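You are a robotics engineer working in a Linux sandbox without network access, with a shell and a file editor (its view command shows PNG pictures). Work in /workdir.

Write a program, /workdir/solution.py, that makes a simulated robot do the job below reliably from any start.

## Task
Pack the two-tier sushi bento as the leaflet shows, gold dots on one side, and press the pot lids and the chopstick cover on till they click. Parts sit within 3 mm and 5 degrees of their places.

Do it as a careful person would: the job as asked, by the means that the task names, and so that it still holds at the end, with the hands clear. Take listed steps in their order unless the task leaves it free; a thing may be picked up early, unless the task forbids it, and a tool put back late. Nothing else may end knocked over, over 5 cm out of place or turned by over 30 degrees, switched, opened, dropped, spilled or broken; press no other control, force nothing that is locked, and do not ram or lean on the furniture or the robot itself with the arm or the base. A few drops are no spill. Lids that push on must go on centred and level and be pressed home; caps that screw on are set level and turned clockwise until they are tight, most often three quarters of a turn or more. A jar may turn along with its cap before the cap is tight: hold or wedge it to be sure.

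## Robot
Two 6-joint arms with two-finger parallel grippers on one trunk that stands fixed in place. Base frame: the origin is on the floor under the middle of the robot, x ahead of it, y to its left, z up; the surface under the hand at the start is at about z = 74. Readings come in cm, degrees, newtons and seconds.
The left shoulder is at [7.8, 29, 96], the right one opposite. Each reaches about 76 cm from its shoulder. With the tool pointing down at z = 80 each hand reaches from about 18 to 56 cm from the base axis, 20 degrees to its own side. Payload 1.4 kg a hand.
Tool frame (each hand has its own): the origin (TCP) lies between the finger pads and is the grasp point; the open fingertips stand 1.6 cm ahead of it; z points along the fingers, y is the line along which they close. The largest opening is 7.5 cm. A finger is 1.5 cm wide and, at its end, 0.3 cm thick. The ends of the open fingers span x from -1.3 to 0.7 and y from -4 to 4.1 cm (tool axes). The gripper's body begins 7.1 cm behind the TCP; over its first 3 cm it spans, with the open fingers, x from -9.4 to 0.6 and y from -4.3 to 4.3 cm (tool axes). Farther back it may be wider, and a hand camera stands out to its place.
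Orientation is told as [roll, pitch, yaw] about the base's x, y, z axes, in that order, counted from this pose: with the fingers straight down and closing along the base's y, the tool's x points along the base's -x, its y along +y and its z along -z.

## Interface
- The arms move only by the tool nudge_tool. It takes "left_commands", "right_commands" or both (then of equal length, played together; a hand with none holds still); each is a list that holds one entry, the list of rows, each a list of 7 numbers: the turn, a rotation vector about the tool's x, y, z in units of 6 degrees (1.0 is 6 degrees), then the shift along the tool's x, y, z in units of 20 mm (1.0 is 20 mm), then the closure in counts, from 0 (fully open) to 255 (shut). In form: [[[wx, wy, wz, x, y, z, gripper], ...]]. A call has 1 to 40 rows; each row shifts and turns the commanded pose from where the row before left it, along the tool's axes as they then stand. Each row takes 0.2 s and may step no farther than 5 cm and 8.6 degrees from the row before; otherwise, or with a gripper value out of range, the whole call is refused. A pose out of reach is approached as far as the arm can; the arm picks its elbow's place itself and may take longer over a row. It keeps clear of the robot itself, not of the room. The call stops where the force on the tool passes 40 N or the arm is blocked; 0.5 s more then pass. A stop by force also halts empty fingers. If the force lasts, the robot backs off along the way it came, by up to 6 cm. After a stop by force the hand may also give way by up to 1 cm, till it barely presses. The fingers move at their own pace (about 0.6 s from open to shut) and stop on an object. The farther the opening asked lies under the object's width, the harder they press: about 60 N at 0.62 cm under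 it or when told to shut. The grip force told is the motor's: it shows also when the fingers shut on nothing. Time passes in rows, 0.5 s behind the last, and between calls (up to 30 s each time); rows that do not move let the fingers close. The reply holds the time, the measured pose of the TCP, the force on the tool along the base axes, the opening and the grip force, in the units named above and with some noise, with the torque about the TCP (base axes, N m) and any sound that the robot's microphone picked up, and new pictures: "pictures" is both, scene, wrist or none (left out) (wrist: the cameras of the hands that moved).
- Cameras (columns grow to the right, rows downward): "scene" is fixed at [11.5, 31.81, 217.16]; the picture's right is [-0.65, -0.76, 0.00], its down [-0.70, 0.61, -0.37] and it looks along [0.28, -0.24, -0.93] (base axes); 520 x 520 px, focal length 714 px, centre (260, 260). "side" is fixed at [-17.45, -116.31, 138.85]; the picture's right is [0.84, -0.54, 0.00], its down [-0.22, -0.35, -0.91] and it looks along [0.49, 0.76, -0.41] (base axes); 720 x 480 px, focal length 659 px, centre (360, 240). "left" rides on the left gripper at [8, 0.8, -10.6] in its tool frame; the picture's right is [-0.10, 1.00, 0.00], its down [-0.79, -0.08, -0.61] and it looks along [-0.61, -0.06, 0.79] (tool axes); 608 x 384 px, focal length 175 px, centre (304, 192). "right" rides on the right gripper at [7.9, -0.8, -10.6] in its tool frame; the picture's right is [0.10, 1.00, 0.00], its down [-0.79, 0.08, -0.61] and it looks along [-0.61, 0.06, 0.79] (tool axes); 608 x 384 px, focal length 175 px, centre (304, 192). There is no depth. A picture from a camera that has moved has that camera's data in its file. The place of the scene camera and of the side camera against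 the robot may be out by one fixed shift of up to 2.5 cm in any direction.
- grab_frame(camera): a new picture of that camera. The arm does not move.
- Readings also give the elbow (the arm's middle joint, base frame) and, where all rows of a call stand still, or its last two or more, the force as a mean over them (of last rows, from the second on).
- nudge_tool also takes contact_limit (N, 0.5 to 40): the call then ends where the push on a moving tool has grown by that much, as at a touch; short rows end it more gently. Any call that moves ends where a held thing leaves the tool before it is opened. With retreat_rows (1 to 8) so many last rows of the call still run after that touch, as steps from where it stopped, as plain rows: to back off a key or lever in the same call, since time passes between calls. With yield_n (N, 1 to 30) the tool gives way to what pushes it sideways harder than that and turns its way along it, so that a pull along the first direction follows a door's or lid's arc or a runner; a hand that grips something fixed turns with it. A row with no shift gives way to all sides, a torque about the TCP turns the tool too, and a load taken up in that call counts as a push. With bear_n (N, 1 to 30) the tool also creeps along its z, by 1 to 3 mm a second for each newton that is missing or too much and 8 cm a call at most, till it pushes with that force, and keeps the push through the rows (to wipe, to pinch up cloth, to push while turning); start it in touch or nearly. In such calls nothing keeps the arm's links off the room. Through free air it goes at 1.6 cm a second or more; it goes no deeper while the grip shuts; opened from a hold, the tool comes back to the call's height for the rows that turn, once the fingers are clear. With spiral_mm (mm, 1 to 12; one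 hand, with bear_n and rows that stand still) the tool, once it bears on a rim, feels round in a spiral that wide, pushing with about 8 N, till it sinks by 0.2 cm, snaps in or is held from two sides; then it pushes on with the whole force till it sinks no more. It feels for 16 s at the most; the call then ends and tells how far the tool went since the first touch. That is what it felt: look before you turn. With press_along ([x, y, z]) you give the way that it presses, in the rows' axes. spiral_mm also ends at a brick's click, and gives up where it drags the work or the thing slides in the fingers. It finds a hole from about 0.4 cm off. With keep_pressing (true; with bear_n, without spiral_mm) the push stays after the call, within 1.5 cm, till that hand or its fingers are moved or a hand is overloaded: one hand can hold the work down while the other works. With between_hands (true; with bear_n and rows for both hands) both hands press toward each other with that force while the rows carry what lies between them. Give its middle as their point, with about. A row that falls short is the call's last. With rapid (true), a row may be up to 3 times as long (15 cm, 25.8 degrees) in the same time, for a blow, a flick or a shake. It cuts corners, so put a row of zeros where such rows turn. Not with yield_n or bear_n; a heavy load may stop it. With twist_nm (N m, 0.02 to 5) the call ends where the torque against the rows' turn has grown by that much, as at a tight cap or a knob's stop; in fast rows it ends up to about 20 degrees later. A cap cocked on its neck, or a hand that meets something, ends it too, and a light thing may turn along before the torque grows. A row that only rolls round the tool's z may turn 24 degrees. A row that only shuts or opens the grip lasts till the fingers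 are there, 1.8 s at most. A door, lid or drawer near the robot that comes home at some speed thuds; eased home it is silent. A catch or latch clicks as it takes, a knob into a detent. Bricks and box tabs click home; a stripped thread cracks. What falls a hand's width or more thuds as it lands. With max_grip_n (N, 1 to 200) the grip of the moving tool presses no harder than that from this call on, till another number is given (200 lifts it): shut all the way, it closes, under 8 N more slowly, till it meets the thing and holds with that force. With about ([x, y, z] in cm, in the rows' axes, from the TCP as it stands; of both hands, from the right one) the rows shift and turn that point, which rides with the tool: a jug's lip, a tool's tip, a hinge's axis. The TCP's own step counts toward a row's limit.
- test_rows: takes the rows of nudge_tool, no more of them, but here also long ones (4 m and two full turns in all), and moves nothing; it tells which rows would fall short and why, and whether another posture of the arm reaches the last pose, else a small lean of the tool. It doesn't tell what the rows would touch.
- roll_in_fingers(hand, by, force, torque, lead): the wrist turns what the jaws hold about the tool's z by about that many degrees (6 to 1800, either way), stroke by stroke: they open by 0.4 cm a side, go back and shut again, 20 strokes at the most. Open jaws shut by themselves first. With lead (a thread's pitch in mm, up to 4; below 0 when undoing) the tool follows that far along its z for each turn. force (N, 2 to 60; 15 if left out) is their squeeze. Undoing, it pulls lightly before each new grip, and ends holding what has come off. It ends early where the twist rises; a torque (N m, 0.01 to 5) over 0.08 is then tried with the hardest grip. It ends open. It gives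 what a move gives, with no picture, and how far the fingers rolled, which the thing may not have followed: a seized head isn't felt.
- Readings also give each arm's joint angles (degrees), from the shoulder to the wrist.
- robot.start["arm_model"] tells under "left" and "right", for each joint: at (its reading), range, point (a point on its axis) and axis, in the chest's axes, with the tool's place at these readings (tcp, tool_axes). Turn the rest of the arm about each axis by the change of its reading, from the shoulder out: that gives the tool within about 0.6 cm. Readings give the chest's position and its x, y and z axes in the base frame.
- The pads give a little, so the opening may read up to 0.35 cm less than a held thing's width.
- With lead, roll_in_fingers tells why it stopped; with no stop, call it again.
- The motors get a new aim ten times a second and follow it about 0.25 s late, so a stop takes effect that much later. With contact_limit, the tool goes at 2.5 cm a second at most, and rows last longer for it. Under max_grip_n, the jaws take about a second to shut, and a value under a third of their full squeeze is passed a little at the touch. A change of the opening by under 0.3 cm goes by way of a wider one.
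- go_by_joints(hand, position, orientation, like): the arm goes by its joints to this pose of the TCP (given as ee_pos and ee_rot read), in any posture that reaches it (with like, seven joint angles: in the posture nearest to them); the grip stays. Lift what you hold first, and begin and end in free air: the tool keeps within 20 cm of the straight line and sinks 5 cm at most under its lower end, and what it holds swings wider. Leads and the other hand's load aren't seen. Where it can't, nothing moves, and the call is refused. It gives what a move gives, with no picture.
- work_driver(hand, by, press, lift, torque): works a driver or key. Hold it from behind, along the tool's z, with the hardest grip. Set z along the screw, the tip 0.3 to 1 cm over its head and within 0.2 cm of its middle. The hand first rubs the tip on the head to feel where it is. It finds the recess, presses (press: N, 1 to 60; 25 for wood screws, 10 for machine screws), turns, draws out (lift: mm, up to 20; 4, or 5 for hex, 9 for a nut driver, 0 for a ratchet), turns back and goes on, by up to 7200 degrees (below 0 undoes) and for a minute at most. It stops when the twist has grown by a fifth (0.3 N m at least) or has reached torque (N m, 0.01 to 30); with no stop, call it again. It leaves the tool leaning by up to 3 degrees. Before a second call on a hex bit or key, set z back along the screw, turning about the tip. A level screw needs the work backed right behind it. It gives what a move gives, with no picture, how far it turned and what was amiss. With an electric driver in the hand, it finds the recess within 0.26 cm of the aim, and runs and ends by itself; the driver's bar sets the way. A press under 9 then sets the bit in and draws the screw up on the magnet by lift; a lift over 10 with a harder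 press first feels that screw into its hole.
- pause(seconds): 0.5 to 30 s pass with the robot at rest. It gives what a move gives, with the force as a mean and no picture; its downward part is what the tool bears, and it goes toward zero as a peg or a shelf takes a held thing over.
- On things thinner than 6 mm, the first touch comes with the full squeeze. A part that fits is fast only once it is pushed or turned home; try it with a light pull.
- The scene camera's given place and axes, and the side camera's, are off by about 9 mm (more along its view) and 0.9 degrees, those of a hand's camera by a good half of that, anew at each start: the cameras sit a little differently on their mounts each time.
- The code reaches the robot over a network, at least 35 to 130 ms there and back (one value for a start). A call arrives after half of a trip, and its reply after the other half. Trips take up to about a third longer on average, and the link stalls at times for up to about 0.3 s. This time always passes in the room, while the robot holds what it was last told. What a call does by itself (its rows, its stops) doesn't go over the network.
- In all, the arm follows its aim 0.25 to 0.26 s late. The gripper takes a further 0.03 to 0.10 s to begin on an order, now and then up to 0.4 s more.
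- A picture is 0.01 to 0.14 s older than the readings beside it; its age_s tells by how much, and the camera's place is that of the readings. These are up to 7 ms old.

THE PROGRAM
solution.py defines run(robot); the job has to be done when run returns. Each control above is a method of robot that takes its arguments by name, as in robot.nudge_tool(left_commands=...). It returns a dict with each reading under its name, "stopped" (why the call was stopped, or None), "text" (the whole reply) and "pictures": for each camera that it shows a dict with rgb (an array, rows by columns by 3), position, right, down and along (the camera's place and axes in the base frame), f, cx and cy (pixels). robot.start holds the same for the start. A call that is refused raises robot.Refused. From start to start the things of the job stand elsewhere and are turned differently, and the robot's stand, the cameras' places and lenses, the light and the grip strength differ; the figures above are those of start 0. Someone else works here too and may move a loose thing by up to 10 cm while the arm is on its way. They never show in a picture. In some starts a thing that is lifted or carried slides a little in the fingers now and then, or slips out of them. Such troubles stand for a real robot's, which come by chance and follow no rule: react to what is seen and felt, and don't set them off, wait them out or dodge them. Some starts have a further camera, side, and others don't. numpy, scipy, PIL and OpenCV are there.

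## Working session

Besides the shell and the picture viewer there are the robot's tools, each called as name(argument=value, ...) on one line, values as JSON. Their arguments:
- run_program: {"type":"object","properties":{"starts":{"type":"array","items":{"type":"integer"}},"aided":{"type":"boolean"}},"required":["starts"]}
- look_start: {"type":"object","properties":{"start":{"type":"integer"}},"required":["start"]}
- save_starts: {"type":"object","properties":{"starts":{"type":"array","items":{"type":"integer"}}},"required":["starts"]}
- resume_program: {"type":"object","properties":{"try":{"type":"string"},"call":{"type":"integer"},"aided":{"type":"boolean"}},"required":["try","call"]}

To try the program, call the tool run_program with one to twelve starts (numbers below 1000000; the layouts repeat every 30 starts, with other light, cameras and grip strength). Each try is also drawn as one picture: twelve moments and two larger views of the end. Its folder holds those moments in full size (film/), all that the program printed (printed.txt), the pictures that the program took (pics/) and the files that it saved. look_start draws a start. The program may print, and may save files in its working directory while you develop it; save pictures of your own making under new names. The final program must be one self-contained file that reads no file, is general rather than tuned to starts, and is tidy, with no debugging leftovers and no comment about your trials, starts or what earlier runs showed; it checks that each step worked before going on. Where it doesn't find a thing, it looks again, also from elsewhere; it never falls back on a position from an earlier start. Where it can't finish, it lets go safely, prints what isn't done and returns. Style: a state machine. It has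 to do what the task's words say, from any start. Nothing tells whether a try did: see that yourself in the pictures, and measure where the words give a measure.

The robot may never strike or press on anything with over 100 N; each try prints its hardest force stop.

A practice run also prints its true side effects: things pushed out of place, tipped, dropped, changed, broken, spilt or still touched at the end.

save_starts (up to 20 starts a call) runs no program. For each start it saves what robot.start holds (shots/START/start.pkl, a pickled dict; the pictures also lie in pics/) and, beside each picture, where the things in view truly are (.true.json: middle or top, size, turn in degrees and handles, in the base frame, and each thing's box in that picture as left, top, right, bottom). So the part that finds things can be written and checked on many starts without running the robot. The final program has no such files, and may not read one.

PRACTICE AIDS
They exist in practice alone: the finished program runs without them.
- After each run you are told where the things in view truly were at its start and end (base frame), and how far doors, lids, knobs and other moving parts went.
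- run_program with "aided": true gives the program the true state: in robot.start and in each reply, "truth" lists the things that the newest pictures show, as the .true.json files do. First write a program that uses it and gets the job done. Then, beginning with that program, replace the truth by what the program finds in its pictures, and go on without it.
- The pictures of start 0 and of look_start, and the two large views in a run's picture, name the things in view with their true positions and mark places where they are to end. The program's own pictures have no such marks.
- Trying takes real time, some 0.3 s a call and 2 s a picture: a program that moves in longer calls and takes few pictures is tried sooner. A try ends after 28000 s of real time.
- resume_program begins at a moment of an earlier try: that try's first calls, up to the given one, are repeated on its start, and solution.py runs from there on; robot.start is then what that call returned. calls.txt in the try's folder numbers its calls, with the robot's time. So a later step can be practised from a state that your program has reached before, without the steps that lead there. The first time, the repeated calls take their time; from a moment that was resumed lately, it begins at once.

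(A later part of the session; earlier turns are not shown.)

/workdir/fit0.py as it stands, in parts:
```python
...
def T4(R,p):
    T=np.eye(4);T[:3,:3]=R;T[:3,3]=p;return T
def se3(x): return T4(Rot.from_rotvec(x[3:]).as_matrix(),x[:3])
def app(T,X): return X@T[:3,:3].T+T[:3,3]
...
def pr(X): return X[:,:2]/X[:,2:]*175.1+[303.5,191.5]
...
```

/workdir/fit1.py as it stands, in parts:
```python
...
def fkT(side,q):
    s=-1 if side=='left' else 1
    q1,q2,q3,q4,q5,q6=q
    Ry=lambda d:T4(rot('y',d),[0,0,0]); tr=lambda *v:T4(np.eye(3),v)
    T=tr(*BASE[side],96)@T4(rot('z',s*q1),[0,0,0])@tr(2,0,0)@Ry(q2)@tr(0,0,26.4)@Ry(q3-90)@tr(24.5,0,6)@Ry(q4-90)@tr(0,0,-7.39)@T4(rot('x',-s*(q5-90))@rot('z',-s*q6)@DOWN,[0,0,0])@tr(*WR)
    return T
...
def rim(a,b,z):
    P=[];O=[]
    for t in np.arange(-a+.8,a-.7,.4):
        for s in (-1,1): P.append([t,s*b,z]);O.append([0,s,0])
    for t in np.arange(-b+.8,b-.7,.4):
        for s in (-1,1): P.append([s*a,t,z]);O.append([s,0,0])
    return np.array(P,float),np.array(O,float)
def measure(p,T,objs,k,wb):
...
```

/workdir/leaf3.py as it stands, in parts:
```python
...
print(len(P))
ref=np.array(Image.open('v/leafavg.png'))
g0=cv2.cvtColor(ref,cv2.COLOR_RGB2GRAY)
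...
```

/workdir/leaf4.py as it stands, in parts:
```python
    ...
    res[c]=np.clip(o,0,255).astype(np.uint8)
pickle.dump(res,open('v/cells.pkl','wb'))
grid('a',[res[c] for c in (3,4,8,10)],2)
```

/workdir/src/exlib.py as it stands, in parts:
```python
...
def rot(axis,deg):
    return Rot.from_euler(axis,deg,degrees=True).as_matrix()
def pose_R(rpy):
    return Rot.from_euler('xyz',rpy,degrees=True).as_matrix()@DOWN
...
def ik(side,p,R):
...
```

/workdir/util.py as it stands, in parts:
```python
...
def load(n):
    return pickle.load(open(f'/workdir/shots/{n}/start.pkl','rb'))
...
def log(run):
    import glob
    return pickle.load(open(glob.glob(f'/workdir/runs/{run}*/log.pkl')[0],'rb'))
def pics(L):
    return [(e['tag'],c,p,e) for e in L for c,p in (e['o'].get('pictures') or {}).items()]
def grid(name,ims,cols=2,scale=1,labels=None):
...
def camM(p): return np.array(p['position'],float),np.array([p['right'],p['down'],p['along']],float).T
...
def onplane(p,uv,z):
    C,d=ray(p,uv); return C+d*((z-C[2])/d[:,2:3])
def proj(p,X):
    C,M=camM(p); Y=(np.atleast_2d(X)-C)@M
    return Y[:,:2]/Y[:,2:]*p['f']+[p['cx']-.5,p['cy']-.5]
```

run_program(starts=[19], aided=true)

```text
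start 19: the program ran to its end; ended at 308 s after 151 calls; force stops 0; side effects: none; picture: runs/006_start19/film.png
truly, at the start (base frame, cm): black bento tier middle [37.2, -24.0, 76.1], turned -90.0 degrees; red bento tier middle [48.6, -50.8, 76.4], turned -107.0 degrees; bento divider middle [21.9, 13.9, 75.9], turned -74.0 degrees; bento divider middle [25.0, 14.7, 75.9], turned -74.0 degrees; bento divider middle [28.1, 15.6, 75.9], turned -74.0 degrees; carrot maki middle [61.7, 10.6, 75.3], turned -128.0 degrees; carrot maki middle [44.0, 11.8, 75.9], turned -100.0 degrees; avocado maki middle [26.5, -4.6, 75.8], turned -96.0 degrees; avocado maki middle [36.5, 21.9, 75.3], turned -66.0 degrees; cabbage maki middle [44.4, 21.7, 75.3], turned 149.0 degrees; cabbage maki middle [60.8, 0.2, 75.3], turned 147.0 degrees; rice paper roll middle [38.0, -8.7, 76.1], turned -71.0 degrees; rice ball middle [35.1, 6.2, 75.7], turned 109.0 degrees; peanut sauce pot middle [22.5, -72.4, 75.1], turned -172.0 degrees; chilli sauce pot middle [46.4, -69.2, 75.1], turned 29.0 degrees; bento lid middle [29.5, -49.0, 75.2], turned -90.0 degrees
truly, at the end (base frame, cm): black bento tier middle [37.2, -24.0, 76.1], turned -90.0 degrees; red bento tier middle [49.9, -50.4, 76.4], turned -113.0 degrees; bento divider middle [21.9, 13.9, 75.9], turned -74.0 degrees; bento divider middle [25.0, 14.7, 75.9], turned -74.0 degrees; bento divider middle [28.1, 15.6, 75.9], turned -74.0 degrees; carrot maki middle [61.7, 10.6, 75.3], turned -128.0 degrees; carrot maki middle [44.0, 11.8, 75.9], turned -100.0 degrees; avocado maki middle [26.5, -4.6, 75.8], turned -96.0 degrees; avocado maki middle [36.5, 21.9, 75.3], turned -66.0 degrees; cabbage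 maki middle [44.4, 21.7, 75.3], turned 149.0 degrees; cabbage maki middle [60.8, 0.2, 75.3], turned 147.0 degrees; rice paper roll middle [38.0, -8.7, 76.1], turned -71.0 degrees; rice ball middle [35.1, 6.2, 75.7], turned 109.0 degrees; peanut sauce pot middle [22.5, -72.4, 75.1], turned -172.0 degrees; chilli sauce pot middle [46.4, -69.2, 75.1], turned 29.0 degrees; bento lid middle [29.5, -49.0, 75.2], turned -90.0 degrees
4.84 -65.97  86.05] err [-0.16  0.03  0.05] [-0.   0.1  0.5] F [-3.2, 2.6, -0.2] w 0.0 44.0 
141  290.7 r above    [ 54.88 -66.03  78.39] err [-0.12 -0.03  0.39] [-0.1 -0.   0.6] F [0.3, -0.4, -0.6] w 0.0 43.4 
142  292.9 r touch    [ 54.95 -65.91  76.57] err [-0.05  0.09  2.57] [0.1 0.2 0.6] F [-0.6, 0.2, 0.2] w 0.0 43.5 stopped in row 8 (right hand): the force on the tool changed by as much as was asked; the commanded pose now lies on the row's line, as far along as the tool got
clock: 292.9
left_ee_pos: [18.1, 42.04, 100.02]
left_ee_rot: [0.2, 0.1, 29.9]
left_force: [1.1, 0.4, -0.5]
left_moment: [-0.02, -0.01, -0.01]
left_width: 7.5
left_gripper_force: 0.1
left_joint angles: [-41.7, -12.6, 0.0, 111.2, 81.4, 90.2, -11.8]
left_elbow: [3.29, 27.43, 121.7]
right_ee_pos: [54.95, -65.91, 76.57]
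right_ee_rot: [0.0, -34.8, -34.4]
right_force: [-0.6, 0.2, 0.2]
right_moment: [0.02
143  294.3 r rest     [ 54.97 -65.89  76.56] err [ 0.02  0.02 -0.01] [-0.   0.   0.1] F [-1.0, 0.8, -0.6] w 0.0 43.8 
144  295.5 r lift     [ 54.75 -65.66  77.7 ] err [-0.2   0.25 -0.87] [ 0.4  0.6 -0.3] F [0.0, -0.2, -0.9] w 0.0 43.2 
145  296.6 r lift     [ 54.88 -65.69  85.81] err [-0.07  0.22 -0.76] [ 0.2  0.3 -0.3] F [-0.6, 0.4, -1.4] w 0.0 43.7 
146  300.2 r          [ 28.3  -36.86  85.78] err [ 0.3   0.14 -0.22] [-0.  -0.4 -0.7] F [2.2, -0.6, -0.3] w 0.0 43.7 
147  302.0 r above    [ 28.37 -36.81  78.14] err [0.37 0.19 0.14] [-0.  -0.4 -0.4] F [-0.1, -0.8, 0.4] w 0.0 44.3 
148  304.7 r touch    [ 28.4  -36.83  75.61] err [0.4  0.17 1.61] [-0.  -0.2 -0.4] F [1.0, -0.2, 1.0] w 0.0 44.3 stopped in row 11 (right hand): the force on the tool changed by as much as was asked; the commanded pose now lies on the row's line, as far along as the tool got
clock: 304.7
left_ee_pos: [18.1, 42.04, 100.02]
left_ee_rot: [0.2, 0.1, 29.9]
left_force: [0.5, 0.4, 1.0]
left_moment: [0.0, -0.02, 0.0]
left_width: 7.5
left_gripper_force: 0.0
left_joint angles: [-41.7, -12.6, 0.0, 111.2, 81.4, 90.2, -11.8]
left_elbow: [3.29, 27.43, 121.7]
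right_ee_pos: [28.4, -36.83, 75.61]
right_ee_rot: [0.0, -0.2, -0.4]
right_force: [1.0, -0.2, 1.0]
right_moment: [-0.01, -0.01
149  306.1 r rest     [ 28.41 -36.84  75.6 ] err [ 0.01 -0.01 -0.01] [-0.  -0.2  0. ] F [0.6, -0.4, 1.6] w 0.0 43.3 
150  307.3 r lift     [ 28.08 -36.77  77.35] err [-0.32  0.06 -0.26] [0.1 0.2 0. ] F [1.6, -0.1, -1.0] w 0.0 44.0 
151  308.5 r lift     [ 28.09 -36.81  85.31] err [-0.31  0.02 -0.3 ] [ 0.1  0.3 -0.1] F [0.0, 0.6, -0.4] w 0.0 43.6
```

```bash
cd /workdir && grep -E "touch|above|rest|SKIP" runs/006_start19/printed.txt | cut -c1-150; cat > hyst.py <<'EOF'
from fit1 import *
L=log('006'); P=[p for p in pics(L) if p[0]=='hyst']
g=[cv2.cvtColor(p[2]['rgb'],cv2.COLOR_RGB2GRAY) for p in P]
pts=cv2.goodFeaturesToTrack(g[0],300,0.005,5,mask=cv2.erode(gm,np.ones((25,25))))
X=onplane(P[0][2],pts[:,0],75.5)
near=(X[:,0]>19)&(X[:,0]<62)&(np.abs(X[:,1]+25)<45)&(X[:,2]>70); print(near.sum())
for k,p in enumerate(P):
    q,st,er=cv2.calcOpticalFlowPyrLK(g[0],g[k],pts,None,winSize=(11,11),maxLevel=2)
    d=(q[:,0]-proj(p[2],X))[near&(st[:,0]>0)]; d0=(q[:,0]-pts[:,0])[near]
    C,M=camM(p[2]);T0=T4(Rot.from_matrix(M).as_matrix(),C);m=near&(st[:,0]>0)
    r=least_squares(lambda x:(pr(app(np.linalg.inv(T4(np.eye(3),x[:3])@T4(np.eye(3),C)@T4(Rot.from_rotvec(x[3:]).as_matrix(),[0,0,0])@T4(T0[:3,:3],[0,0,0])),X[m]))-q[m,0]).ravel(),np.zeros(6),loss='cauchy',f_scale=.15)
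    print(k,'flow',np.round(np.median(d0,0),2),'unexplained',np.round(np.median(d,0),2),'cam',np.round(r.x[:3],2),np.round(np.degrees(r.x[3:]),2),p[3]['o']['right_joint angles'])
EOF
python3 hyst.py
```

```text
129  267.3 r above    [ 36.02 -62.14  78.49] err [ 0.02 -0.14  0.49] [-0.3 -0.1  0.3] F [-0.3, 0.2, 0.5] w 0.0 44.3 
130  270.4 r touch    [ 35.96 -61.91  75.77] err [-0.04  0.09  1.77] [-0.2  0.1  0.5] F [1.9, -1.7, -1.9] w 0.0 43.3 stopped in row 13 (right hand): t
131  271.8 r rest     [ 35.89 -61.9   75.77] err [-0.07  0.01  0.  ] [ 0.1  0.1 -0.2] F [0.3, -0.5, 0.1] w 0.0 44.0 
135  279.2 r above    [ 35.88 -61.98  78.06] err [-0.12  0.02  0.06] [-0.  -0.1 -0.8] F [0.4, 0.2, 0.9] w 0.0 42.9 
136  282.0 r touch    [ 35.85 -61.97  76.1 ] err [-0.15  0.03  2.1 ] [ 0.1  0.1 -0.8] F [0.6, -0.1, -0.4] w 0.0 43.3 stopped in row 11 (right hand): t
137  283.4 r rest     [ 35.89 -61.95  76.11] err [0.04 0.02 0.01] [0.  0.  0.1] F [1.0, -1.2, 0.5] w 0.0 44.2 
141  290.7 r above    [ 54.88 -66.03  78.39] err [-0.12 -0.03  0.39] [-0.1 -0.   0.6] F [0.3, -0.4, -0.6] w 0.0 43.4 
142  292.9 r touch    [ 54.95 -65.91  76.57] err [-0.05  0.09  2.57] [0.1 0.2 0.6] F [-0.6, 0.2, 0.2] w 0.0 43.5 stopped in row 8 (right hand): the fo
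143  294.3 r rest     [ 54.97 -65.89  76.56] err [ 0.02  0.02 -0.01] [-0.   0.   0.1] F [-1.0, 0.8, -0.6] w 0.0 43.8 
147  302.0 r above    [ 28.37 -36.81  78.14] err [0.37 0.19 0.14] [-0.  -0.4 -0.4] F [-0.1, -0.8, 0.4] w 0.0 44.3 
148  304.7 r touch    [ 28.4  -36.83  75.61] err [0.4  0.17 1.61] [-0.  -0.2 -0.4] F [1.0, -0.2, 1.0] w 0.0 44.3 stopped in row 11 (right hand): the f
149  306.1 r rest     [ 28.41 -36.84  75.6 ] err [ 0.01 -0.01 -0.01] [-0.  -0.2  0. ] F [0.6, -0.4, 1.6] w 0.0 43.3 
264
0 flow [0. 0.] unexplained [-0.01  0.02] cam [-0.  0.  0.] [-0. -0. -0.] [4.6, 29.7, 0.0, 99.5, 51.3, 89.9, 4.5]
1 flow [-3.16  1.46] unexplained [-2.18  0.44] cam [ 0.    0.17 -0.05] [-0.    0.01  0.25] [4.8, 29.6, 0.0, 99.9, 51.0, 89.9, 4.8]
2 flow [-4.12 -3.32] unexplained [-1.75  0.42] cam [-0.02  0.15  0.01] [-0.1  -0.02  0.23] [4.9, 29.1, 0.0, 99.4, 51.3, 89.9, 4.8]
3 flow [-2.49 -3.46] unexplained [-2.19 -0.67] cam [ 0.01  0.2  -0.03] [-0.08 -0.17  0.29] [4.8, 29.2, 0.0, 100.1, 50.4, 89.9, 4.7]
4 flow [ 0.81 -1.68] unexplained [ 0.38 -0.6 ] cam [ 0.   -0.02 -0.  ] [-0.04 -0.17  0.02] [4.5, 29.2, 0.0, 100.2, 50.4, 89.9, 4.4]
5 flow [1.54 1.09] unexplained [ 0.03 -0.49] cam [ 0.01  0.02 -0.03] [ 0.01 -0.14  0.  ] [4.5, 29.7, 0.0, 100.1, 50.7, 89.9, 4.4]
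6 flow [-4.31  0.59] unexplained [-1.62  0.16] cam [ 0.01  0.14 -0.05] [-0.05 -0.1   0.3 ] [4.9, 29.5, 0.0, 100.0, 50.9, 89.9, 4.3]
7 flow [ 2.62 -0.13] unexplained [0.23 0.  ] cam [-0.02  0.03 -0.01] [-0.02 -0.04 -0.06] [4.5, 29.3, 0.0, 100.2, 50.7, 89.9, 4.9]
8 flow [ 1.51 -1.39] unexplained [-0.6   0.16] cam [-0.    0.12  0.  ] [-0.14 -0.08  0.17] [4.7, 28.9, 0.0, 100.2, 50.7, 90.2, 4.7]
9 flow [-1.28  0.12] unexplained [-0.77 -0.13] cam [ 0.03  0.08 -0.01] [0.   0.01 0.09] [4.7, 29.8, 0.0, 99.5, 51.1, 89.8, 4.5]
10 flow [ 0.09 -1.03] unexplained [ 0.24 -0.48] cam [ 0.01 -0.01 -0.01] [ 0.02 -0.1  -0.  ] [4.4, 29.6, 0.0, 99.9, 50.8, 89.6, 4.3]
11 flow [-0.8   0.54] unexplained [-1.76  0.1 ] cam [-0.    0.14 -0.04] [-0.05 -0.03  0.24] [4.7, 29.9, 0.0, 99.6, 51.1, 90.1, 4.5]
```

```bash
cd /workdir && cat > fit2.py <<'EOF'
from fit1 import *
L=log('006'); V=[]
for tag,c,p,e in pics(L):
    if c!='right' or tag not in('cal','hyst'): continue
    C,M=camM(p); M=Rot.from_matrix(M).as_matrix(); Tt=T4(pose_R(e['o']['right_ee_rot']),e['o']['right_ee_pos'])
    V.append((tag,p,ik('right',Tt[:3,3],Tt[:3,:3])[0],np.linalg.inv(Tt)@T4(M,C)))
Tcam=V[0][3]; wb=np.float32([1,1.08,1.2])
names='j1 j2 j3 j4 j5 j6 cx cy cz crx cry crz g2 g3 g4 g5 bx by bz brx bry bdx bdy bdr rdx rdy rdr'.split()
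def unpack(x):
    return [(T4(rot('z',-90+x[23]),[37.25+x[21],-24+x[22],74]),rim(10,6.75,4.2),[1,0,-1]),(T4(rot('z',-107+x[26]),[48.55+x[24],-50.8+x[25],74]),rim(10,6.75,4.8),[-1,1.6,-.6])]
def cam(x,q):
    s=lambda a:np.sin(np.radians(a))
    r3=25.2*s(q[1]+q[2]-13.76); r4=26.4*s(q[1])+r3; t=s(q[1]+q[2]+q[3])
    dq=x[:6]+np.array([0,x[12]*(r4-35)/20,x[13]*(r3-22)/10,x[14]*t,x[15]*s(q[4]-90),0])
    c=np.array([35,-30,80.])
    return T4(np.eye(3),c+x[16:19])@T4(rot('x',x[19])@rot('y',x[20]),[0,0,0])@T4(np.eye(3),-c)@fkT('right',q+dq)@Tcam@se3(x[6:12]*[1,1,1,.01745,.01745,.01745])
x=np.zeros(27); x[5]=-4.5; x[3]=2;x[16]=1
sig=np.r_[[3]*6,[.5]*3,[.5]*3,[2]*4,[2]*3,[2]*2,.03,.03,.3,.03,.03,.3]
for k in (16,12,8,6,4,3,3):
    objs=unpack(x); Ms=[measure(p,cam(x,q),objs,k,wb) for tag,p,q,_ in V]
    def res(x):
        To=[T4(rot('z',-90+x[23]),[37.25+x[21],-24+x[22],74]),T4(rot('z',-107+x[26]),[48.55+x[24],-50.8+x[25],74])]; R=[]
        for (tag,p,q,_),ms in zip(V,Ms):
            Ti=np.linalg.inv(cam(x,q)); R.append(np.concatenate([np.zeros(0)]+[((pr(app(Ti@To[i],P))-uv)*n).sum(1) for i,P,uv,n in ms]))
        return R
    def f(x):
        r=np.concatenate(res(x)); s=k/4
        return np.r_[np.sign(r)*np.sqrt(np.log1p((r/s)**2))*.3,x/sig]
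    r=least_squares(f,x,max_nfev=6); x=r.x
    print(k,np.median(np.abs(np.concatenate(res(x)))))
print(' '.join('%s=%.2f'%a for a in zip(names,x)))
pickle.dump((x,V,Ms),open('v/fit2.pkl','wb'))
for (tag,p,q,_),R,ms in zip(V,res(x),Ms):
    T=cam(x,q); To=[o[0] for o in unpack(x)]
    def g(y):
        Ti=np.linalg.inv(T4(np.eye(3),y[:3])@T@se3(np.r_[0,0,0,y[3:]]))
        return np.r_[np.concatenate([((pr(app(Ti@To[i],P))-uv)*n).sum(1) for i,P,uv,n in ms]),y[:3]*2,y[3:]*57*2]
    r=least_squares(g,np.zeros(6),loss='cauchy',f_scale=.5)
    Tt=fkT('right',q); Tn=T@np.linalg.inv(Tcam)
    print(tag,len(R),'%.2f %.2f'%(np.median(np.abs(R)),np.median(np.abs(r.fun))),np.round(r.x[:3],2),np.round(np.degrees(r.x[3:]),2),'|',np.round(Tn[:3,3]-Tt[:3,3],1),np.round(np.degrees(Rot.from_matrix(Tn[:3,:3]@Tt[:3,:3].T).as_rotvec()),1),np.round(q))
EOF
time python3 fit2.py
```

```text
16 0.5345644621196268
12 0.4781230543836916
8 0.43623480166452405
6 0.42062965247264267
4 0.39407700915395033
3 0.3819717989388906
3 0.37976649057464335
j1=-1.06 j2=0.40 j3=0.33 j4=3.36 j5=-2.51 j6=-5.09 cx=-0.05 cy=0.16 cz=0.96 crx=-0.15 cry=-0.16 crz=-0.29 g2=0.29 g3=-0.23 g4=1.04 g5=-0.45 bx=1.71 by=0.17 bz=0.24 brx=-0.06 bry=-1.28 bdx=-0.03 bdy=0.05 bdr=-0.32 rdx=0.03 rdy=-0.05 rdr=-0.27
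hyst 147 0.32 0.12 [ 0.   -0.1   0.02] [ 0.07 -0.09  0.15] | [ 0.7 -0.1 -0.4] [2.1 2.7 4.1] [  5.  30. 100.  51.  90.   4.]
hyst 150 0.42 0.11 [-0.01  0.06  0.01] [ 0.1  -0.02 -0.03] | [ 0.7 -0.1 -0.4] [2.1 2.7 4.1] [  5.  30. 100.  51.  90.   5.]
hyst 151 0.28 0.10 [-0.03  0.03  0.04] [ 0.07  0.03 -0.01] | [ 0.7 -0.2 -0.4] [2.  2.7 4.1] [ 5. 29. 99. 51. 90.  5.]
hyst 150 0.25 0.10 [0.04 0.09 0.06] [0.07 0.   0.03] | [ 0.7 -0.1 -0.4] [2.  2.7 4.1] [  5.  29. 100.  50.  90.   5.]
hyst 148 0.52 0.10 [ 0.04 -0.09  0.04] [ 0.02 -0.07  0.17] | [ 0.7 -0.1 -0.4] [2.  2.7 4.1] [  5.  29. 100.  50.  90.   4.]
hyst 147 0.58 0.11 [ 0.01 -0.07 -0.03] [-0.07 -0.1   0.14] | [ 0.7 -0.1 -0.4] [2.1 2.7 4.1] [  5.  30. 100.  51.  90.   4.]
hyst 148 0.44 0.10 [0.03 0.04 0.04] [ 0.    0.08 -0.11] | [ 0.7 -0.1 -0.4] [2.  2.7 4.1] [  5.  30. 100.  51.  90.   4.]
hyst 148 0.39 0.14 [-0.02 -0.1   0.05] [ 0.01 -0.09  0.2 ] | [ 0.7 -0.1 -0.4] [2.  2.7 4.1] [  4.  29. 100.  51.  90.   5.]
hyst 150 0.54 0.10 [ 0.01 -0.03  0.04] [-0.08  0.01  0.02] | [ 0.7 -0.1 -0.4] [2.  2.7 4.1] [  5.  29. 100.  51.  90.   5.]
hyst 148 0.54 0.09 [-0.01 -0.06  0.03] [0.07 0.01 0.18] | [ 0.7 -0.1 -0.4] [2.1 2.7 4.1] [ 5. 30. 99. 51. 90.  5.]
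hyst 148 0.52 0.13 [ 0.01 -0.13  0.03] [-0.02 -0.    0.23] | [ 0.7 -0.1 -0.4] [2.1 2.6 4.1] [  4.  30. 100.  51.  90.   4.]
hyst 149 0.25 0.11 [-0.01  0.03  0.03] [ 0.    0.03 -0.03] | [ 0.7 -0.1 -0.4] [2.1 2.7 4.1] [  5.  30. 100.  51.  90.   5.]
cal 77 0.40 0.10 [ 0.02 -0.11 -0.01] [-0.01  0.1   0.09] | [ 0.7  0.3 -0.7] [0.3 2.7 4.5] [ 11.   6. 130.  29.  90. -27.]
cal 82 0.21 0.12 [-0.    0.1   0.01] [ 0.12  0.04 -0.03] | [ 0.4  0.7 -0.6] [0.5 1.7 4.4] [ 13.   5. 120.  39.  79. -60.]
cal 96 0.32 0.26 [0.11 0.15 0.18] [ 0.77  0.06 -0.14] | [ 0.7  0.4 -0.5] [0.9 1.3 4.3] [  4.   1. 120.  45.  76. -16.]
cal 82 0.22 0.10 [-0.02 -0.05  0.06] [-0.05  0.01 -0.01] | [ 0.3  0.7 -0.9] [0.4 2.7 4.6] [ 14.   1. 123.  41.  90. -68.]
cal 87 0.34 0.11 [ 0.08 -0.03  0.03] [-0.06  0.02 -0.09] | [ 0.3  0.3 -0.9] [1.  4.1 4. ] [ 22.  20. 111.  51. 102. -61.]
cal 121 0.19 0.14 [-0.02  0.01  0.05] [-0.    0.07 -0.1 ] | [-0.3 -0.5 -0.4] [2.3 2.9 4.1] [  2.  14. 110.  57.  90.  85.]
cal 84 0.34 0.17 [ 0.09 -0.18 -0.01] [-0.24  0.4   0.16] | [ 0.8  0.  -0.8] [-1.6  2.7  4.6] [ 16.  -1. 122.  29.  93. -18.]
cal 94 0.28 0.16 [ 0.13 -0.06 -0.02] [-0.07  0.14  0.2 ] | [ 0.9 -0.  -0.9] [-2.   3.9  4.6] [ 22.  -3. 132.  24. 107. -26.]
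cal 128 0.29 0.09 [-0.11  0.07  0.05] [-0.03  0.13 -0.22] | [-0.  -0.9 -0.8] [-0.1  4.3  4.4] [ 13.   2. 125.  38. 103.  75.]
cal 125 0.37 0.14 [-0.04 -0.05  0.01] [ 0.01  0.33 -0.08] | [ 0.7  0.2 -0.4] [0.8 1.4 4.3] [  4.   5. 114.  47.  76.  -4.]
cal 106 0.58 0.13 [-0.05 -0.27 -0.03] [-0.57  0.23  0.14] | [ 0.7  0.1 -0.5] [1.5 2.8 4.1] [ 12.  18. 104.  57.  90. -13.]
cal 116 0.25 0.11 [ 0.03 -0.    0.  ] [ 0.07  0.05 -0.19] | [ 0.7 -0.1 -0.3] [2.2 1.6 3.9] [  3.  26. 102.  54.  79.  13.]
cal 110 0.18 0.15 [0.05 0.07 0.03] [-0.13 -0.09 -0.22] | [-0.  -0.4 -0.4] [2.3 1.7 3.9] [  1.  16. 108.  59.  78.  73.]
cal 72 0.23 0.14 [0.04 0.06 0.04] [ 0.18  0.18 -0.02] | [ 0.2  0.7 -0.7] [1.8 2.8 4.1] [ 13.  16. 112.  52.  90. -73.]
cal 101 0.35 0.18 [-0.1  -0.   -0.05] [-0.05  0.11 -0.17] | [ 0.8  0.1 -0.6] [-0.4  1.4  4.3] [  3.  -4. 141.  16.  74.   2.]
cal 118 0.44 0.15 [-0.11 -0.15 -0.03] [-0.24  0.23 -0.02] | [ 0.7 -0.3 -0.8] [-1.1  2.7  4.6] [  8.   2. 137.  11.  88.  16.]
cal 82 0.57 0.09 [ 0.17  0.09 -0.02] [-0.03  0.08 -0.28] | [ 0.  -0.1 -0.8] [2.1 3.8 4.6] [-27.  33.  94.  23. 101.  39.]
cal 93 0.33 0.09 [ 0.07  0.07 -0.01] [ 0.02  0.06 -0.3 ] | [ 0.3  0.  -0.5] [2.8 1.9 4.5] [-29.  48.  55.  61.  89.  24.]
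cal 153 0.23 0.08 [ 0.06 -0.02 -0.07] [ 0.04 -0.03 -0.23] | [-0.3  0.6 -0.4] [ 4.  -0.4  4. ] [-38.  52.  46.  85.  79.  84.]
cal 138 0.65 0.09 [-0.13 -0.15 -0.06] [-0.03  0.    0.13] | [-0.   0.3 -0.6] [2.7 0.4 4.3] [-37.  42.  66.  60.  76.  59.]
cal 96 0.15 0.12 [0.05 0.03 0.03] [-0.08 -0.01 -0.12] | [-0.5  0.  -1.3] [2.1 4.2 4.6] [-22.  23. 103.  25. 104.  95.]
cal 121 0.16 0.08 [ 0.04 -0.03  0.01] [-0.14  0.07  0.09] | [ 0.6  1.3 -0.8] [4.1 0.9 4.1] [-25.  50.  48.  81.  90. -84.]
cal 81 0.48 0.12 [ 0.11  0.05 -0.11] [-0.07  0.16 -0.33] | [-0.2  0.2 -1. ] [1.9 2.6 4.6] [-32.  26. 100.  25.  87.  70.]
cal 182 0.43 0.11 [-0.09 -0.03 -0.01] [-0.05 -0.15  0.06] | [ 0.7  0.7 -0.8] [4.2 2.3 4. ] [-19.  58.  47.  77. 102. -54.]
cal 132 0.25 0.09 [-0.04 -0.03 -0.03] [-0.03 -0.11 -0.03] | [ 0.9  0.5 -1.1] [1.8 3.9 4.7] [-18.  26.  93.  33. 106. -56.]
cal 89 0.43 0.11 [-0.01 -0.07  0.03] [ 0.04  0.31 -0.07] | [ 0.6  0.3 -0.6] [1.2 1.5 4.3] [-32.  32.  99.  21.  75.  11.]
cal 92 0.31 0.10 [0.03 0.   0.03] [-0.12 -0.11 -0.01] | [-0.6  0.2 -0.4] [4.7 2.3 4. ] [-28.  51.  56.  72. 102.  82.]
cal 146 0.18 0.09 [-0.   -0.06  0.02] [0.16 0.05 0.09] | [ 0.8  1.2 -1.3] [1.7 2.5 4.8] [-25.  22. 102.  27.  91. -87.]
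cal 155 2.68 0.14 [-0.21  0.04 -0.1 ] [ 0.22  0.26 -0.04] | [ 0.6  0.7 -0.9] [4.  2.6 4. ] [-14.  62.  38.  82. 102. -64.]
cal 126 0.47 0.08 [-0.05  0.07 -0.03] [ 0.01  0.07 -0.25] | [ 0.8  0.6 -0.4] [2.3 0.8 4.4] [-26.  45.  57.  64.  78. -34.]
cal 144 0.24 0.12 [-0.14 -0.18 -0.11] [-0.32 -0.31 -0.01] | [ 0.9  0.9 -1.1] [1.4 2.9 4.8] [-19.  30. 103.  18.  93. -66.]
cal 96 0.73 0.08 [ 0.06  0.03 -0.02] [-0.27  0.1  -0.15] | [ 0.9  0.5 -0.8] [1.2 3.  4.7] [-20.  32.  92.  26.  93. -38.]
cal 129 0.34 0.09 [ 0.   -0.14 -0.04] [-0.02  0.12  0.1 ] | [ 0.6 -0.  -0.6] [1.7 3.7 4.5] [ -5.  25. 104.  38. 103.  -6.]
cal 176 0.48 0.10 [ 0.07 -0.04 -0.02] [-0.06  0.24 -0.19] | [ 0.6  0.1 -0.4] [3.  2.  4.1] [-11.  34.  74.  72.  90.  -4.]
cal 93 0.80 0.09 [-0.01  0.03 -0.04] [-0.   -0.05 -0.35] | [-0.3  0.3 -0.7] [2.4 0.9 4.3] [-24.  14. 107.  47.  75.  85.]
cal 92 0.30 0.11 [ 0.04 -0.15 -0.05] [-0.01  0.05  0.04] | [ 0.3 -0.1 -0.8] [0.5 2.9 4.6] [-13.   4. 123.  23.  89.  35.]
cal 146 0.21 0.10 [-0.08 -0.19 -0.05] [-0.27  0.11  0.2 ] | [ 0.7  0.  -0.8] [0.3 4.1 4.6] [ -4.   2. 120.  29. 105.  -9.]
cal 99 0.40 0.12 [-0.03 -0.12 -0.03] [-0.28  0.42 -0.09] | [ 0.6 -0.1 -0.6] [1.7 3.8 4.5] [ -6.  22. 107.  37. 104.   5.]
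cal 93 0.70 0.15 [0.07 0.03 0.09] [ 0.26 -0.08 -0.02] | [-0.5 -0.2 -0.8] [2.2 3.9 4.4] [-10.  17. 117.  32. 102.  88.]
cal 132 0.30 0.09 [-0.02 -0.08  0.02] [-0.03 -0.12  0.2 ] | [ 0.4  0.9 -0.6] [2.9 2.1 4.1] [ -3.  28.  84.  67.  90. -66.]
cal 95 0.80 0.09 [-0.07  0.13  0.02] [-0.03  0.02 -0.09] | [ 0.4  1.2 -0.7] [3.3 1.8 4.1] [-10.  29.  99.  52.  90. -81.]
cal 112 0.41 0.10 [ 0.03 -0.06  0.02] [-0.06  0.16  0.22] | [ 0.6  0.7 -1.1] [1.9 3.6 4.5] [ -3.  18. 111.  38. 104. -66.]
cal 144 0.70 0.10 [0.09 0.07 0.  ] [ 0.04  0.06 -0.22] | [ 0.7  0.5 -0.5] [3.  2.  4.1] [ -8.  31.  83.  65.  90. -32.]
cal 99 0.56 0.13 [ 0.08  0.08 -0.04] [ 0.26 -0.12 -0.19] | [ 0.8  0.4 -0.4] [1.8 1.1 4.3] [-16.  26. 104.  37.  77.  -7.]
cal 51 0.22 0.09 [ 0.03  0.01 -0.04] [ 0.02  0.06 -0.35] | [ 0.2  0.1 -0.5] [2.3 0.7 4.3] [-26.  26. 100.  43.  75.  45.]
cal 96 0.51 0.11 [ 0.04 -0.11  0.02] [-0.12 -0.04 -0.08] | [ 0.1  0.  -0.3] [3.3 0.6 3.9] [-21.  30.  86.  66.  78.  53.]
cal 134 0.49 0.09 [ 0.   -0.05 -0.06] [-0.04 -0.01  0.23] | [ 0.5  0.4 -0.7] [2.8 3.4 3.9] [  2.  36.  80.  67. 101. -49.]
cal 83 0.33 0.12 [-0.03  0.07  0.07] [-0.07  0.06 -0.21] | [-0.1  0.2 -0.6] [2.2 1.1 4.4] [-21.  19. 113.  36.  76.  77.]
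real	0m28.268s
user	0m27.758s
sys	0m0.681s
```

```bash
cd /workdir && cat > leaf5.py <<'EOF'
from util import *
P=[p for p in pics(log('006')) if p[0].startswith('leaf')]
ref=np.array(Image.open('v/leafavg.png'))
g0=cv2.cvtColor(ref,cv2.COLOR_RGB2GRAY)
sift=cv2.SIFT_create();k0,d0=sift.detectAndCompute(g0,None)
TL,TR,BR,BL=np.array([[77,-5.4,100.5],[78.8,-48.1,100.5],[63.7,-48.7,74.2],[61.9,-6,74.2]])
W,H=1200,840
gm=np.ones((384,608),np.uint8)
cv2.fillPoly(gm,[np.array([[258,160],[262,258],[345,262],[345,168],[358,168],[445,262],[440,384],[170,384],[160,262],[250,160]])],0)
res={}
cells={i+1:(22+230*(i%5),88+243*(i//5)) for i in range(11)}
for tag,_,p,e in P:
    c=int(tag[4:]);x0,y0=cells[c]
    g=np.array([[x0,y0],[x0+230,y0],[x0+230,y0+200],[x0,y0+200]])/[W,H]
    X=TL+g[:,:1]*(TR-TL)+g[:,1:]*(BL-TL)
    Hm=cv2.getPerspectiveTransform(np.float32(g*[W,H]),np.float32(proj(p,X)))
    try:
      for it in range(2):
        o=cv2.warpPerspective(p['rgb'],Hm,(W,H),flags=cv2.INTER_CUBIC|cv2.WARP_INVERSE_MAP)
        m=cv2.warpPerspective(gm,Hm,(W,H),flags=cv2.INTER_NEAREST|cv2.WARP_INVERSE_MAP)
        og=cv2.cvtColor(o,cv2.COLOR_RGB2GRAY)
        k,d=sift.detectAndCompute(cv2.GaussianBlur(og,(0,0),2.5),m)
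        mm=[a for a,b in cv2.BFMatcher().knnMatch(d0,d,k=2) if a.distance<0.85*b.distance and np.linalg.norm(np.subtract(k0[a.queryIdx].pt,k[a.trainIdx].pt))<90]
        A,inl=cv2.findHomography(np.float32([k0[a.queryIdx].pt for a in mm]),np.float32([k[a.trainIdx].pt for a in mm]),cv2.RANSAC,4)
        Hm=Hm@A
    except Exception as ex: print(tag,'fail'); continue
    S=3.3;A=np.array([[1/S,0,x0-5],[0,1/S,y0+50],[0,0,1]]); size=(int(240*S),int(200*S))
    o=cv2.warpPerspective(p['rgb'],Hm@A,size,flags=cv2.INTER_CUBIC|cv2.WARP_INVERSE_MAP).astype(float)
    o=np.clip(o/np.percentile(o,90,axis=(0,1))*235,0,255).astype(np.uint8)
    print(tag,inl.sum(),(o.sum(2)==0).mean().round(2),end='; '); res.setdefault(c,[]).append((o,p['rgb'],Hm))
pickle.dump(res,open('v/cells.pkl','wb'))
grid('a',[res[c][-1][0] for c in (3,4,8,10)],2)
EOF
python3 leaf5.py
```

```text
leaf3 31 0.0; leaf3 31 0.0; leaf3 41 0.0; leaf4 29 0.0; leaf4 28 0.0; leaf4 27 0.0; leaf10 20 0.0; leaf10 22 0.0; leaf10 19 0.0; leaf9 53 0.0; leaf9 47 0.0; leaf9 38 0.0; leaf8 27 0.0; leaf8 28 0.0; leaf8 39 0.0; leaf7 29 0.0; leaf7 30 0.0; leaf7 35 0.0; leaf6 29 0.0; leaf6 27 0.0; leaf6 27 0.0; 
```

View /workdir/v/a.png

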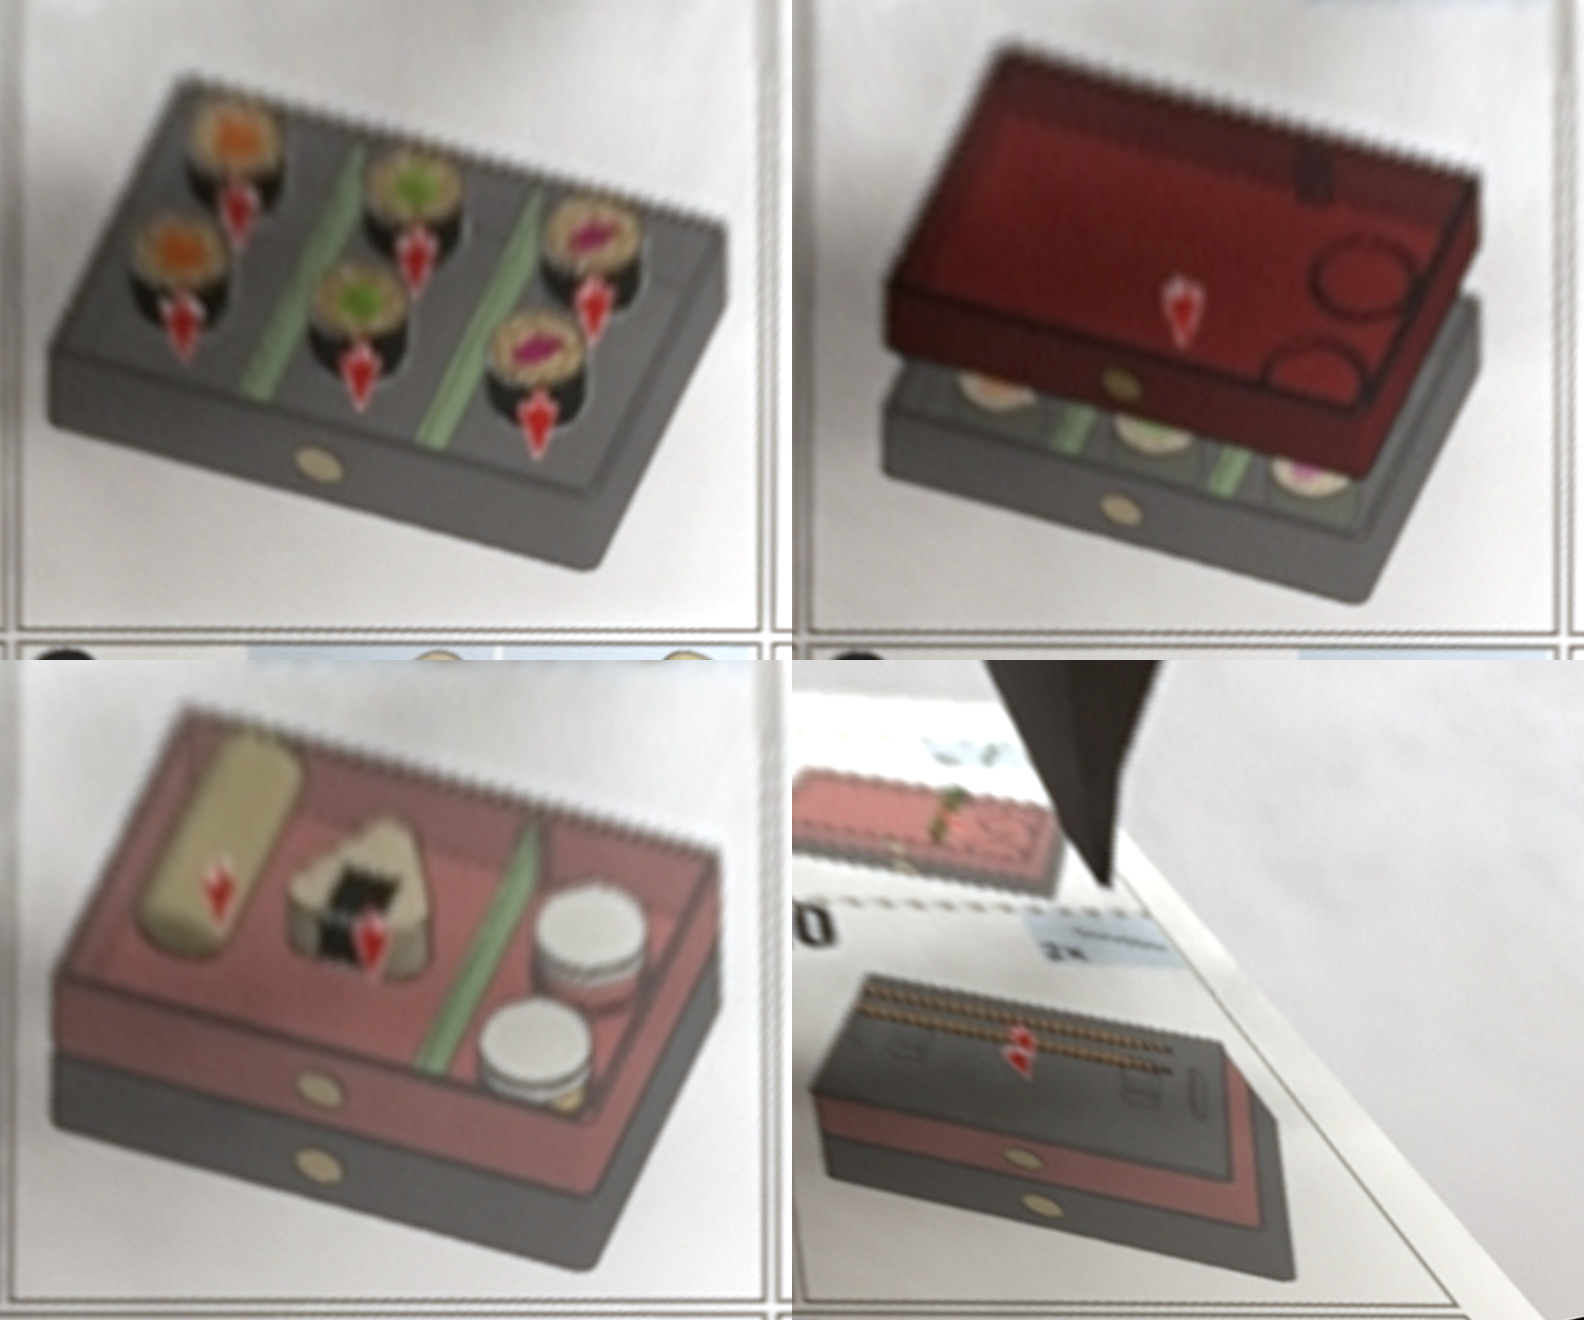

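```bash
cd /workdir && cat > leaf6.py <<'EOF'
from util import *
from scipy.optimize import least_squares
res=pickle.load(open('v/cells.pkl','rb'))
cells={i+1:(22+230*(i%5),88+243*(i//5)) for i in range(11)}
out={}
for c in (3,4,8,9,6,7):
    ims=[r[0].astype(np.float32) for r in res[c]]
    ref=ims[1]; g=lambda i:cv2.GaussianBlur(cv2.cvtColor(i,cv2.COLOR_RGB2GRAY),(0,0),2)
    acc=[ref]
    for i in (ims[0],ims[2]):
        cc,Hm=cv2.findTransformECC(g(ref),g(i),np.eye(3,dtype=np.float32),cv2.MOTION_HOMOGRAPHY,(3,100,1e-6),None,5)
        acc.append(cv2.warpPerspective(i,Hm,ref.shape[1::-1],flags=cv2.INTER_CUBIC|cv2.WARP_INVERSE_MAP,borderMode=cv2.BORDER_REPLICATE))
    out[c]=np.mean(acc,0)
# register each to the drawing model
az,el=np.radians(20),np.radians(50)
S=40
def draw(X,az=az,el=el):
    X=np.atleast_2d(X).astype(float)
    u=X[:,0]*np.cos(az)+X[:,1]*np.sin(az); d=-X[:,0]*np.sin(az)+X[:,1]*np.cos(az)
    return np.c_[u,-(d*np.sin(el)+X[:,2]*np.cos(el))]*S+[500,560]
init={3:([(185,72),(730,222),(592,572),(48,422)],4.2),8:([(185,42),(722,192),(592,612),(52,467)],8.4)}
a,b=10,6.75
def fit(c,top,uv,skip=()):
    X=np.array([[-a,b,top],[a,b,top],[a,-b,0],[-a,-b,0]])
    Hm=cv2.getPerspectiveTransform(np.float32(draw(X)),np.float32(uv))
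    segs=[((-a,b,top),(a,b,top)),((a,b,top),(a,b,0)),((a,b,0),(a,-b,0)),((a,-b,0),(-a,-b,0)),((-a,-b,0),(-a,-b,top)),((-a,-b,top),(-a,b,top))]
    gr=cv2.cvtColor(out[c],cv2.COLOR_RGB2GRAY)
    for it in range(4):
        o=cv2.warpPerspective(gr,Hm,(1000,900),flags=cv2.INTER_CUBIC|cv2.WARP_INVERSE_MAP)
        P=[];N=[];Q=[]
        for k,(A,B) in enumerate(segs):
            A,B=draw(A)[0],draw(B)[0]; t=(B-A)/np.linalg.norm(B-A); n=np.array([t[1],-t[0]])
            for f in np.linspace(.15,.85,25):
                p=A+(B-A)*f; s=np.arange(-16,16.1,.5); G=np.float32(p+s[:,None]*n)
                v=cv2.remap(o,G[None,:,0],G[None,:,1],cv2.INTER_LINEAR)[0]; d=np.gradient(v); w=np.clip(d-.5*d.max(),0,None)
                P.append(p-(n*0.1*S if k in(1,4) else 0));N.append(n);Q.append(p+n*(w@s)/w.sum())
        P,N,Q=map(np.array,(P,N,Q))
        def Hx(x): 
            T=np.array([[400,0,500],[0,400,450],[0,0,1.]]); return T@(np.eye(3)+np.r_[x,0].reshape(3,3))@np.linalg.inv(T)
        r=least_squares(lambda x:((cv2.perspectiveTransform((P+N*1.5)[None],Hx(x))[0]-Q)*N).sum(1),np.zeros(8),loss='soft_l1')
        Hm=Hm@Hx(r.x)
    print(c,np.round(r.fun.reshape(6,-1).mean(1),1),np.abs(r.fun).mean())
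    return cv2.warpPerspective(out[c],Hm,(1000,900),flags=cv2.INTER_CUBIC|cv2.WARP_INVERSE_MAP),Hm
R={}
for c,(uv,top) in init.items(): R[c],Hm=fit(c,top,uv)
pickle.dump((R,out),open('v/cellsreg.pkl','wb'))
o=R[3]
for X in [(x,y,6.3) for x in(-6.5,0,6.5) for y in (-2.8,2.8)]:
    p=draw(X)[0]; yy,xx=np.mgrid[:900,:1000]; w=(((xx-p[0])/78)**2+((yy-p[1])/62)**2<1)
    f=o[...,0]+o[...,1]-2*o[...,2]; f=np.maximum(f,3*(o[...,0]-o[...,1]))
    m=cv2.morphologyEx(((f>40)&w).astype(np.uint8),cv2.MORPH_CLOSE,np.ones((9,9)))>0
    print(X,np.round(p,1),np.round([xx[m].mean(),yy[m].mean()]-p,1))
    red=(o[...,0]-o[...,1]>70)&(np.abs(xx-p[0])<35)&(yy>p[1]+70)&(yy<p[1]+140)&(o[...,1]<70)
    print('   arrow',np.round([xx[red].mean(),yy[red].mean()]-p,1))
grid('a',[R[8][60:,:],cv2.resize(out[9],None,fx=1.25,fy=1.25)],2,.9)
EOF
python3 leaf6.py
```

```text
3 [-0.1 -0.1  0.1  0.1 -0.3  0.5] 0.5368609752545255
8 [-0.1 -0.2  0.1  0.1 -0.3  0.3] 0.5565242953373951
(-6.5, -2.8, 6.3) [217.4 410.5] [ 4.3 -2.6]
   arrow [ 1.6 95.5]
(-6.5, 2.8, 6.3) [294.  249.3] [ 1.7 -2.7]
   arrow [ 0.7 96.1]
(0, -2.8, 6.3) [461.7 478.6] [ 1.7 -4.7]
   arrow [ 1.6 98.4]
(0, 2.8, 6.3) [538.3 317.4] [ 1.6 -3.1]
   arrow [ 2.1 96.8]
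(6.5, -2.8, 6.3) [706.  546.8] [ 0.9 -5.3]
   arrow [ 1.2 98.5]
(6.5, 2.8, 6.3) [782.6 385.5] [ 1.  -3.9]
   arrow [ 1.1 98.5]
```

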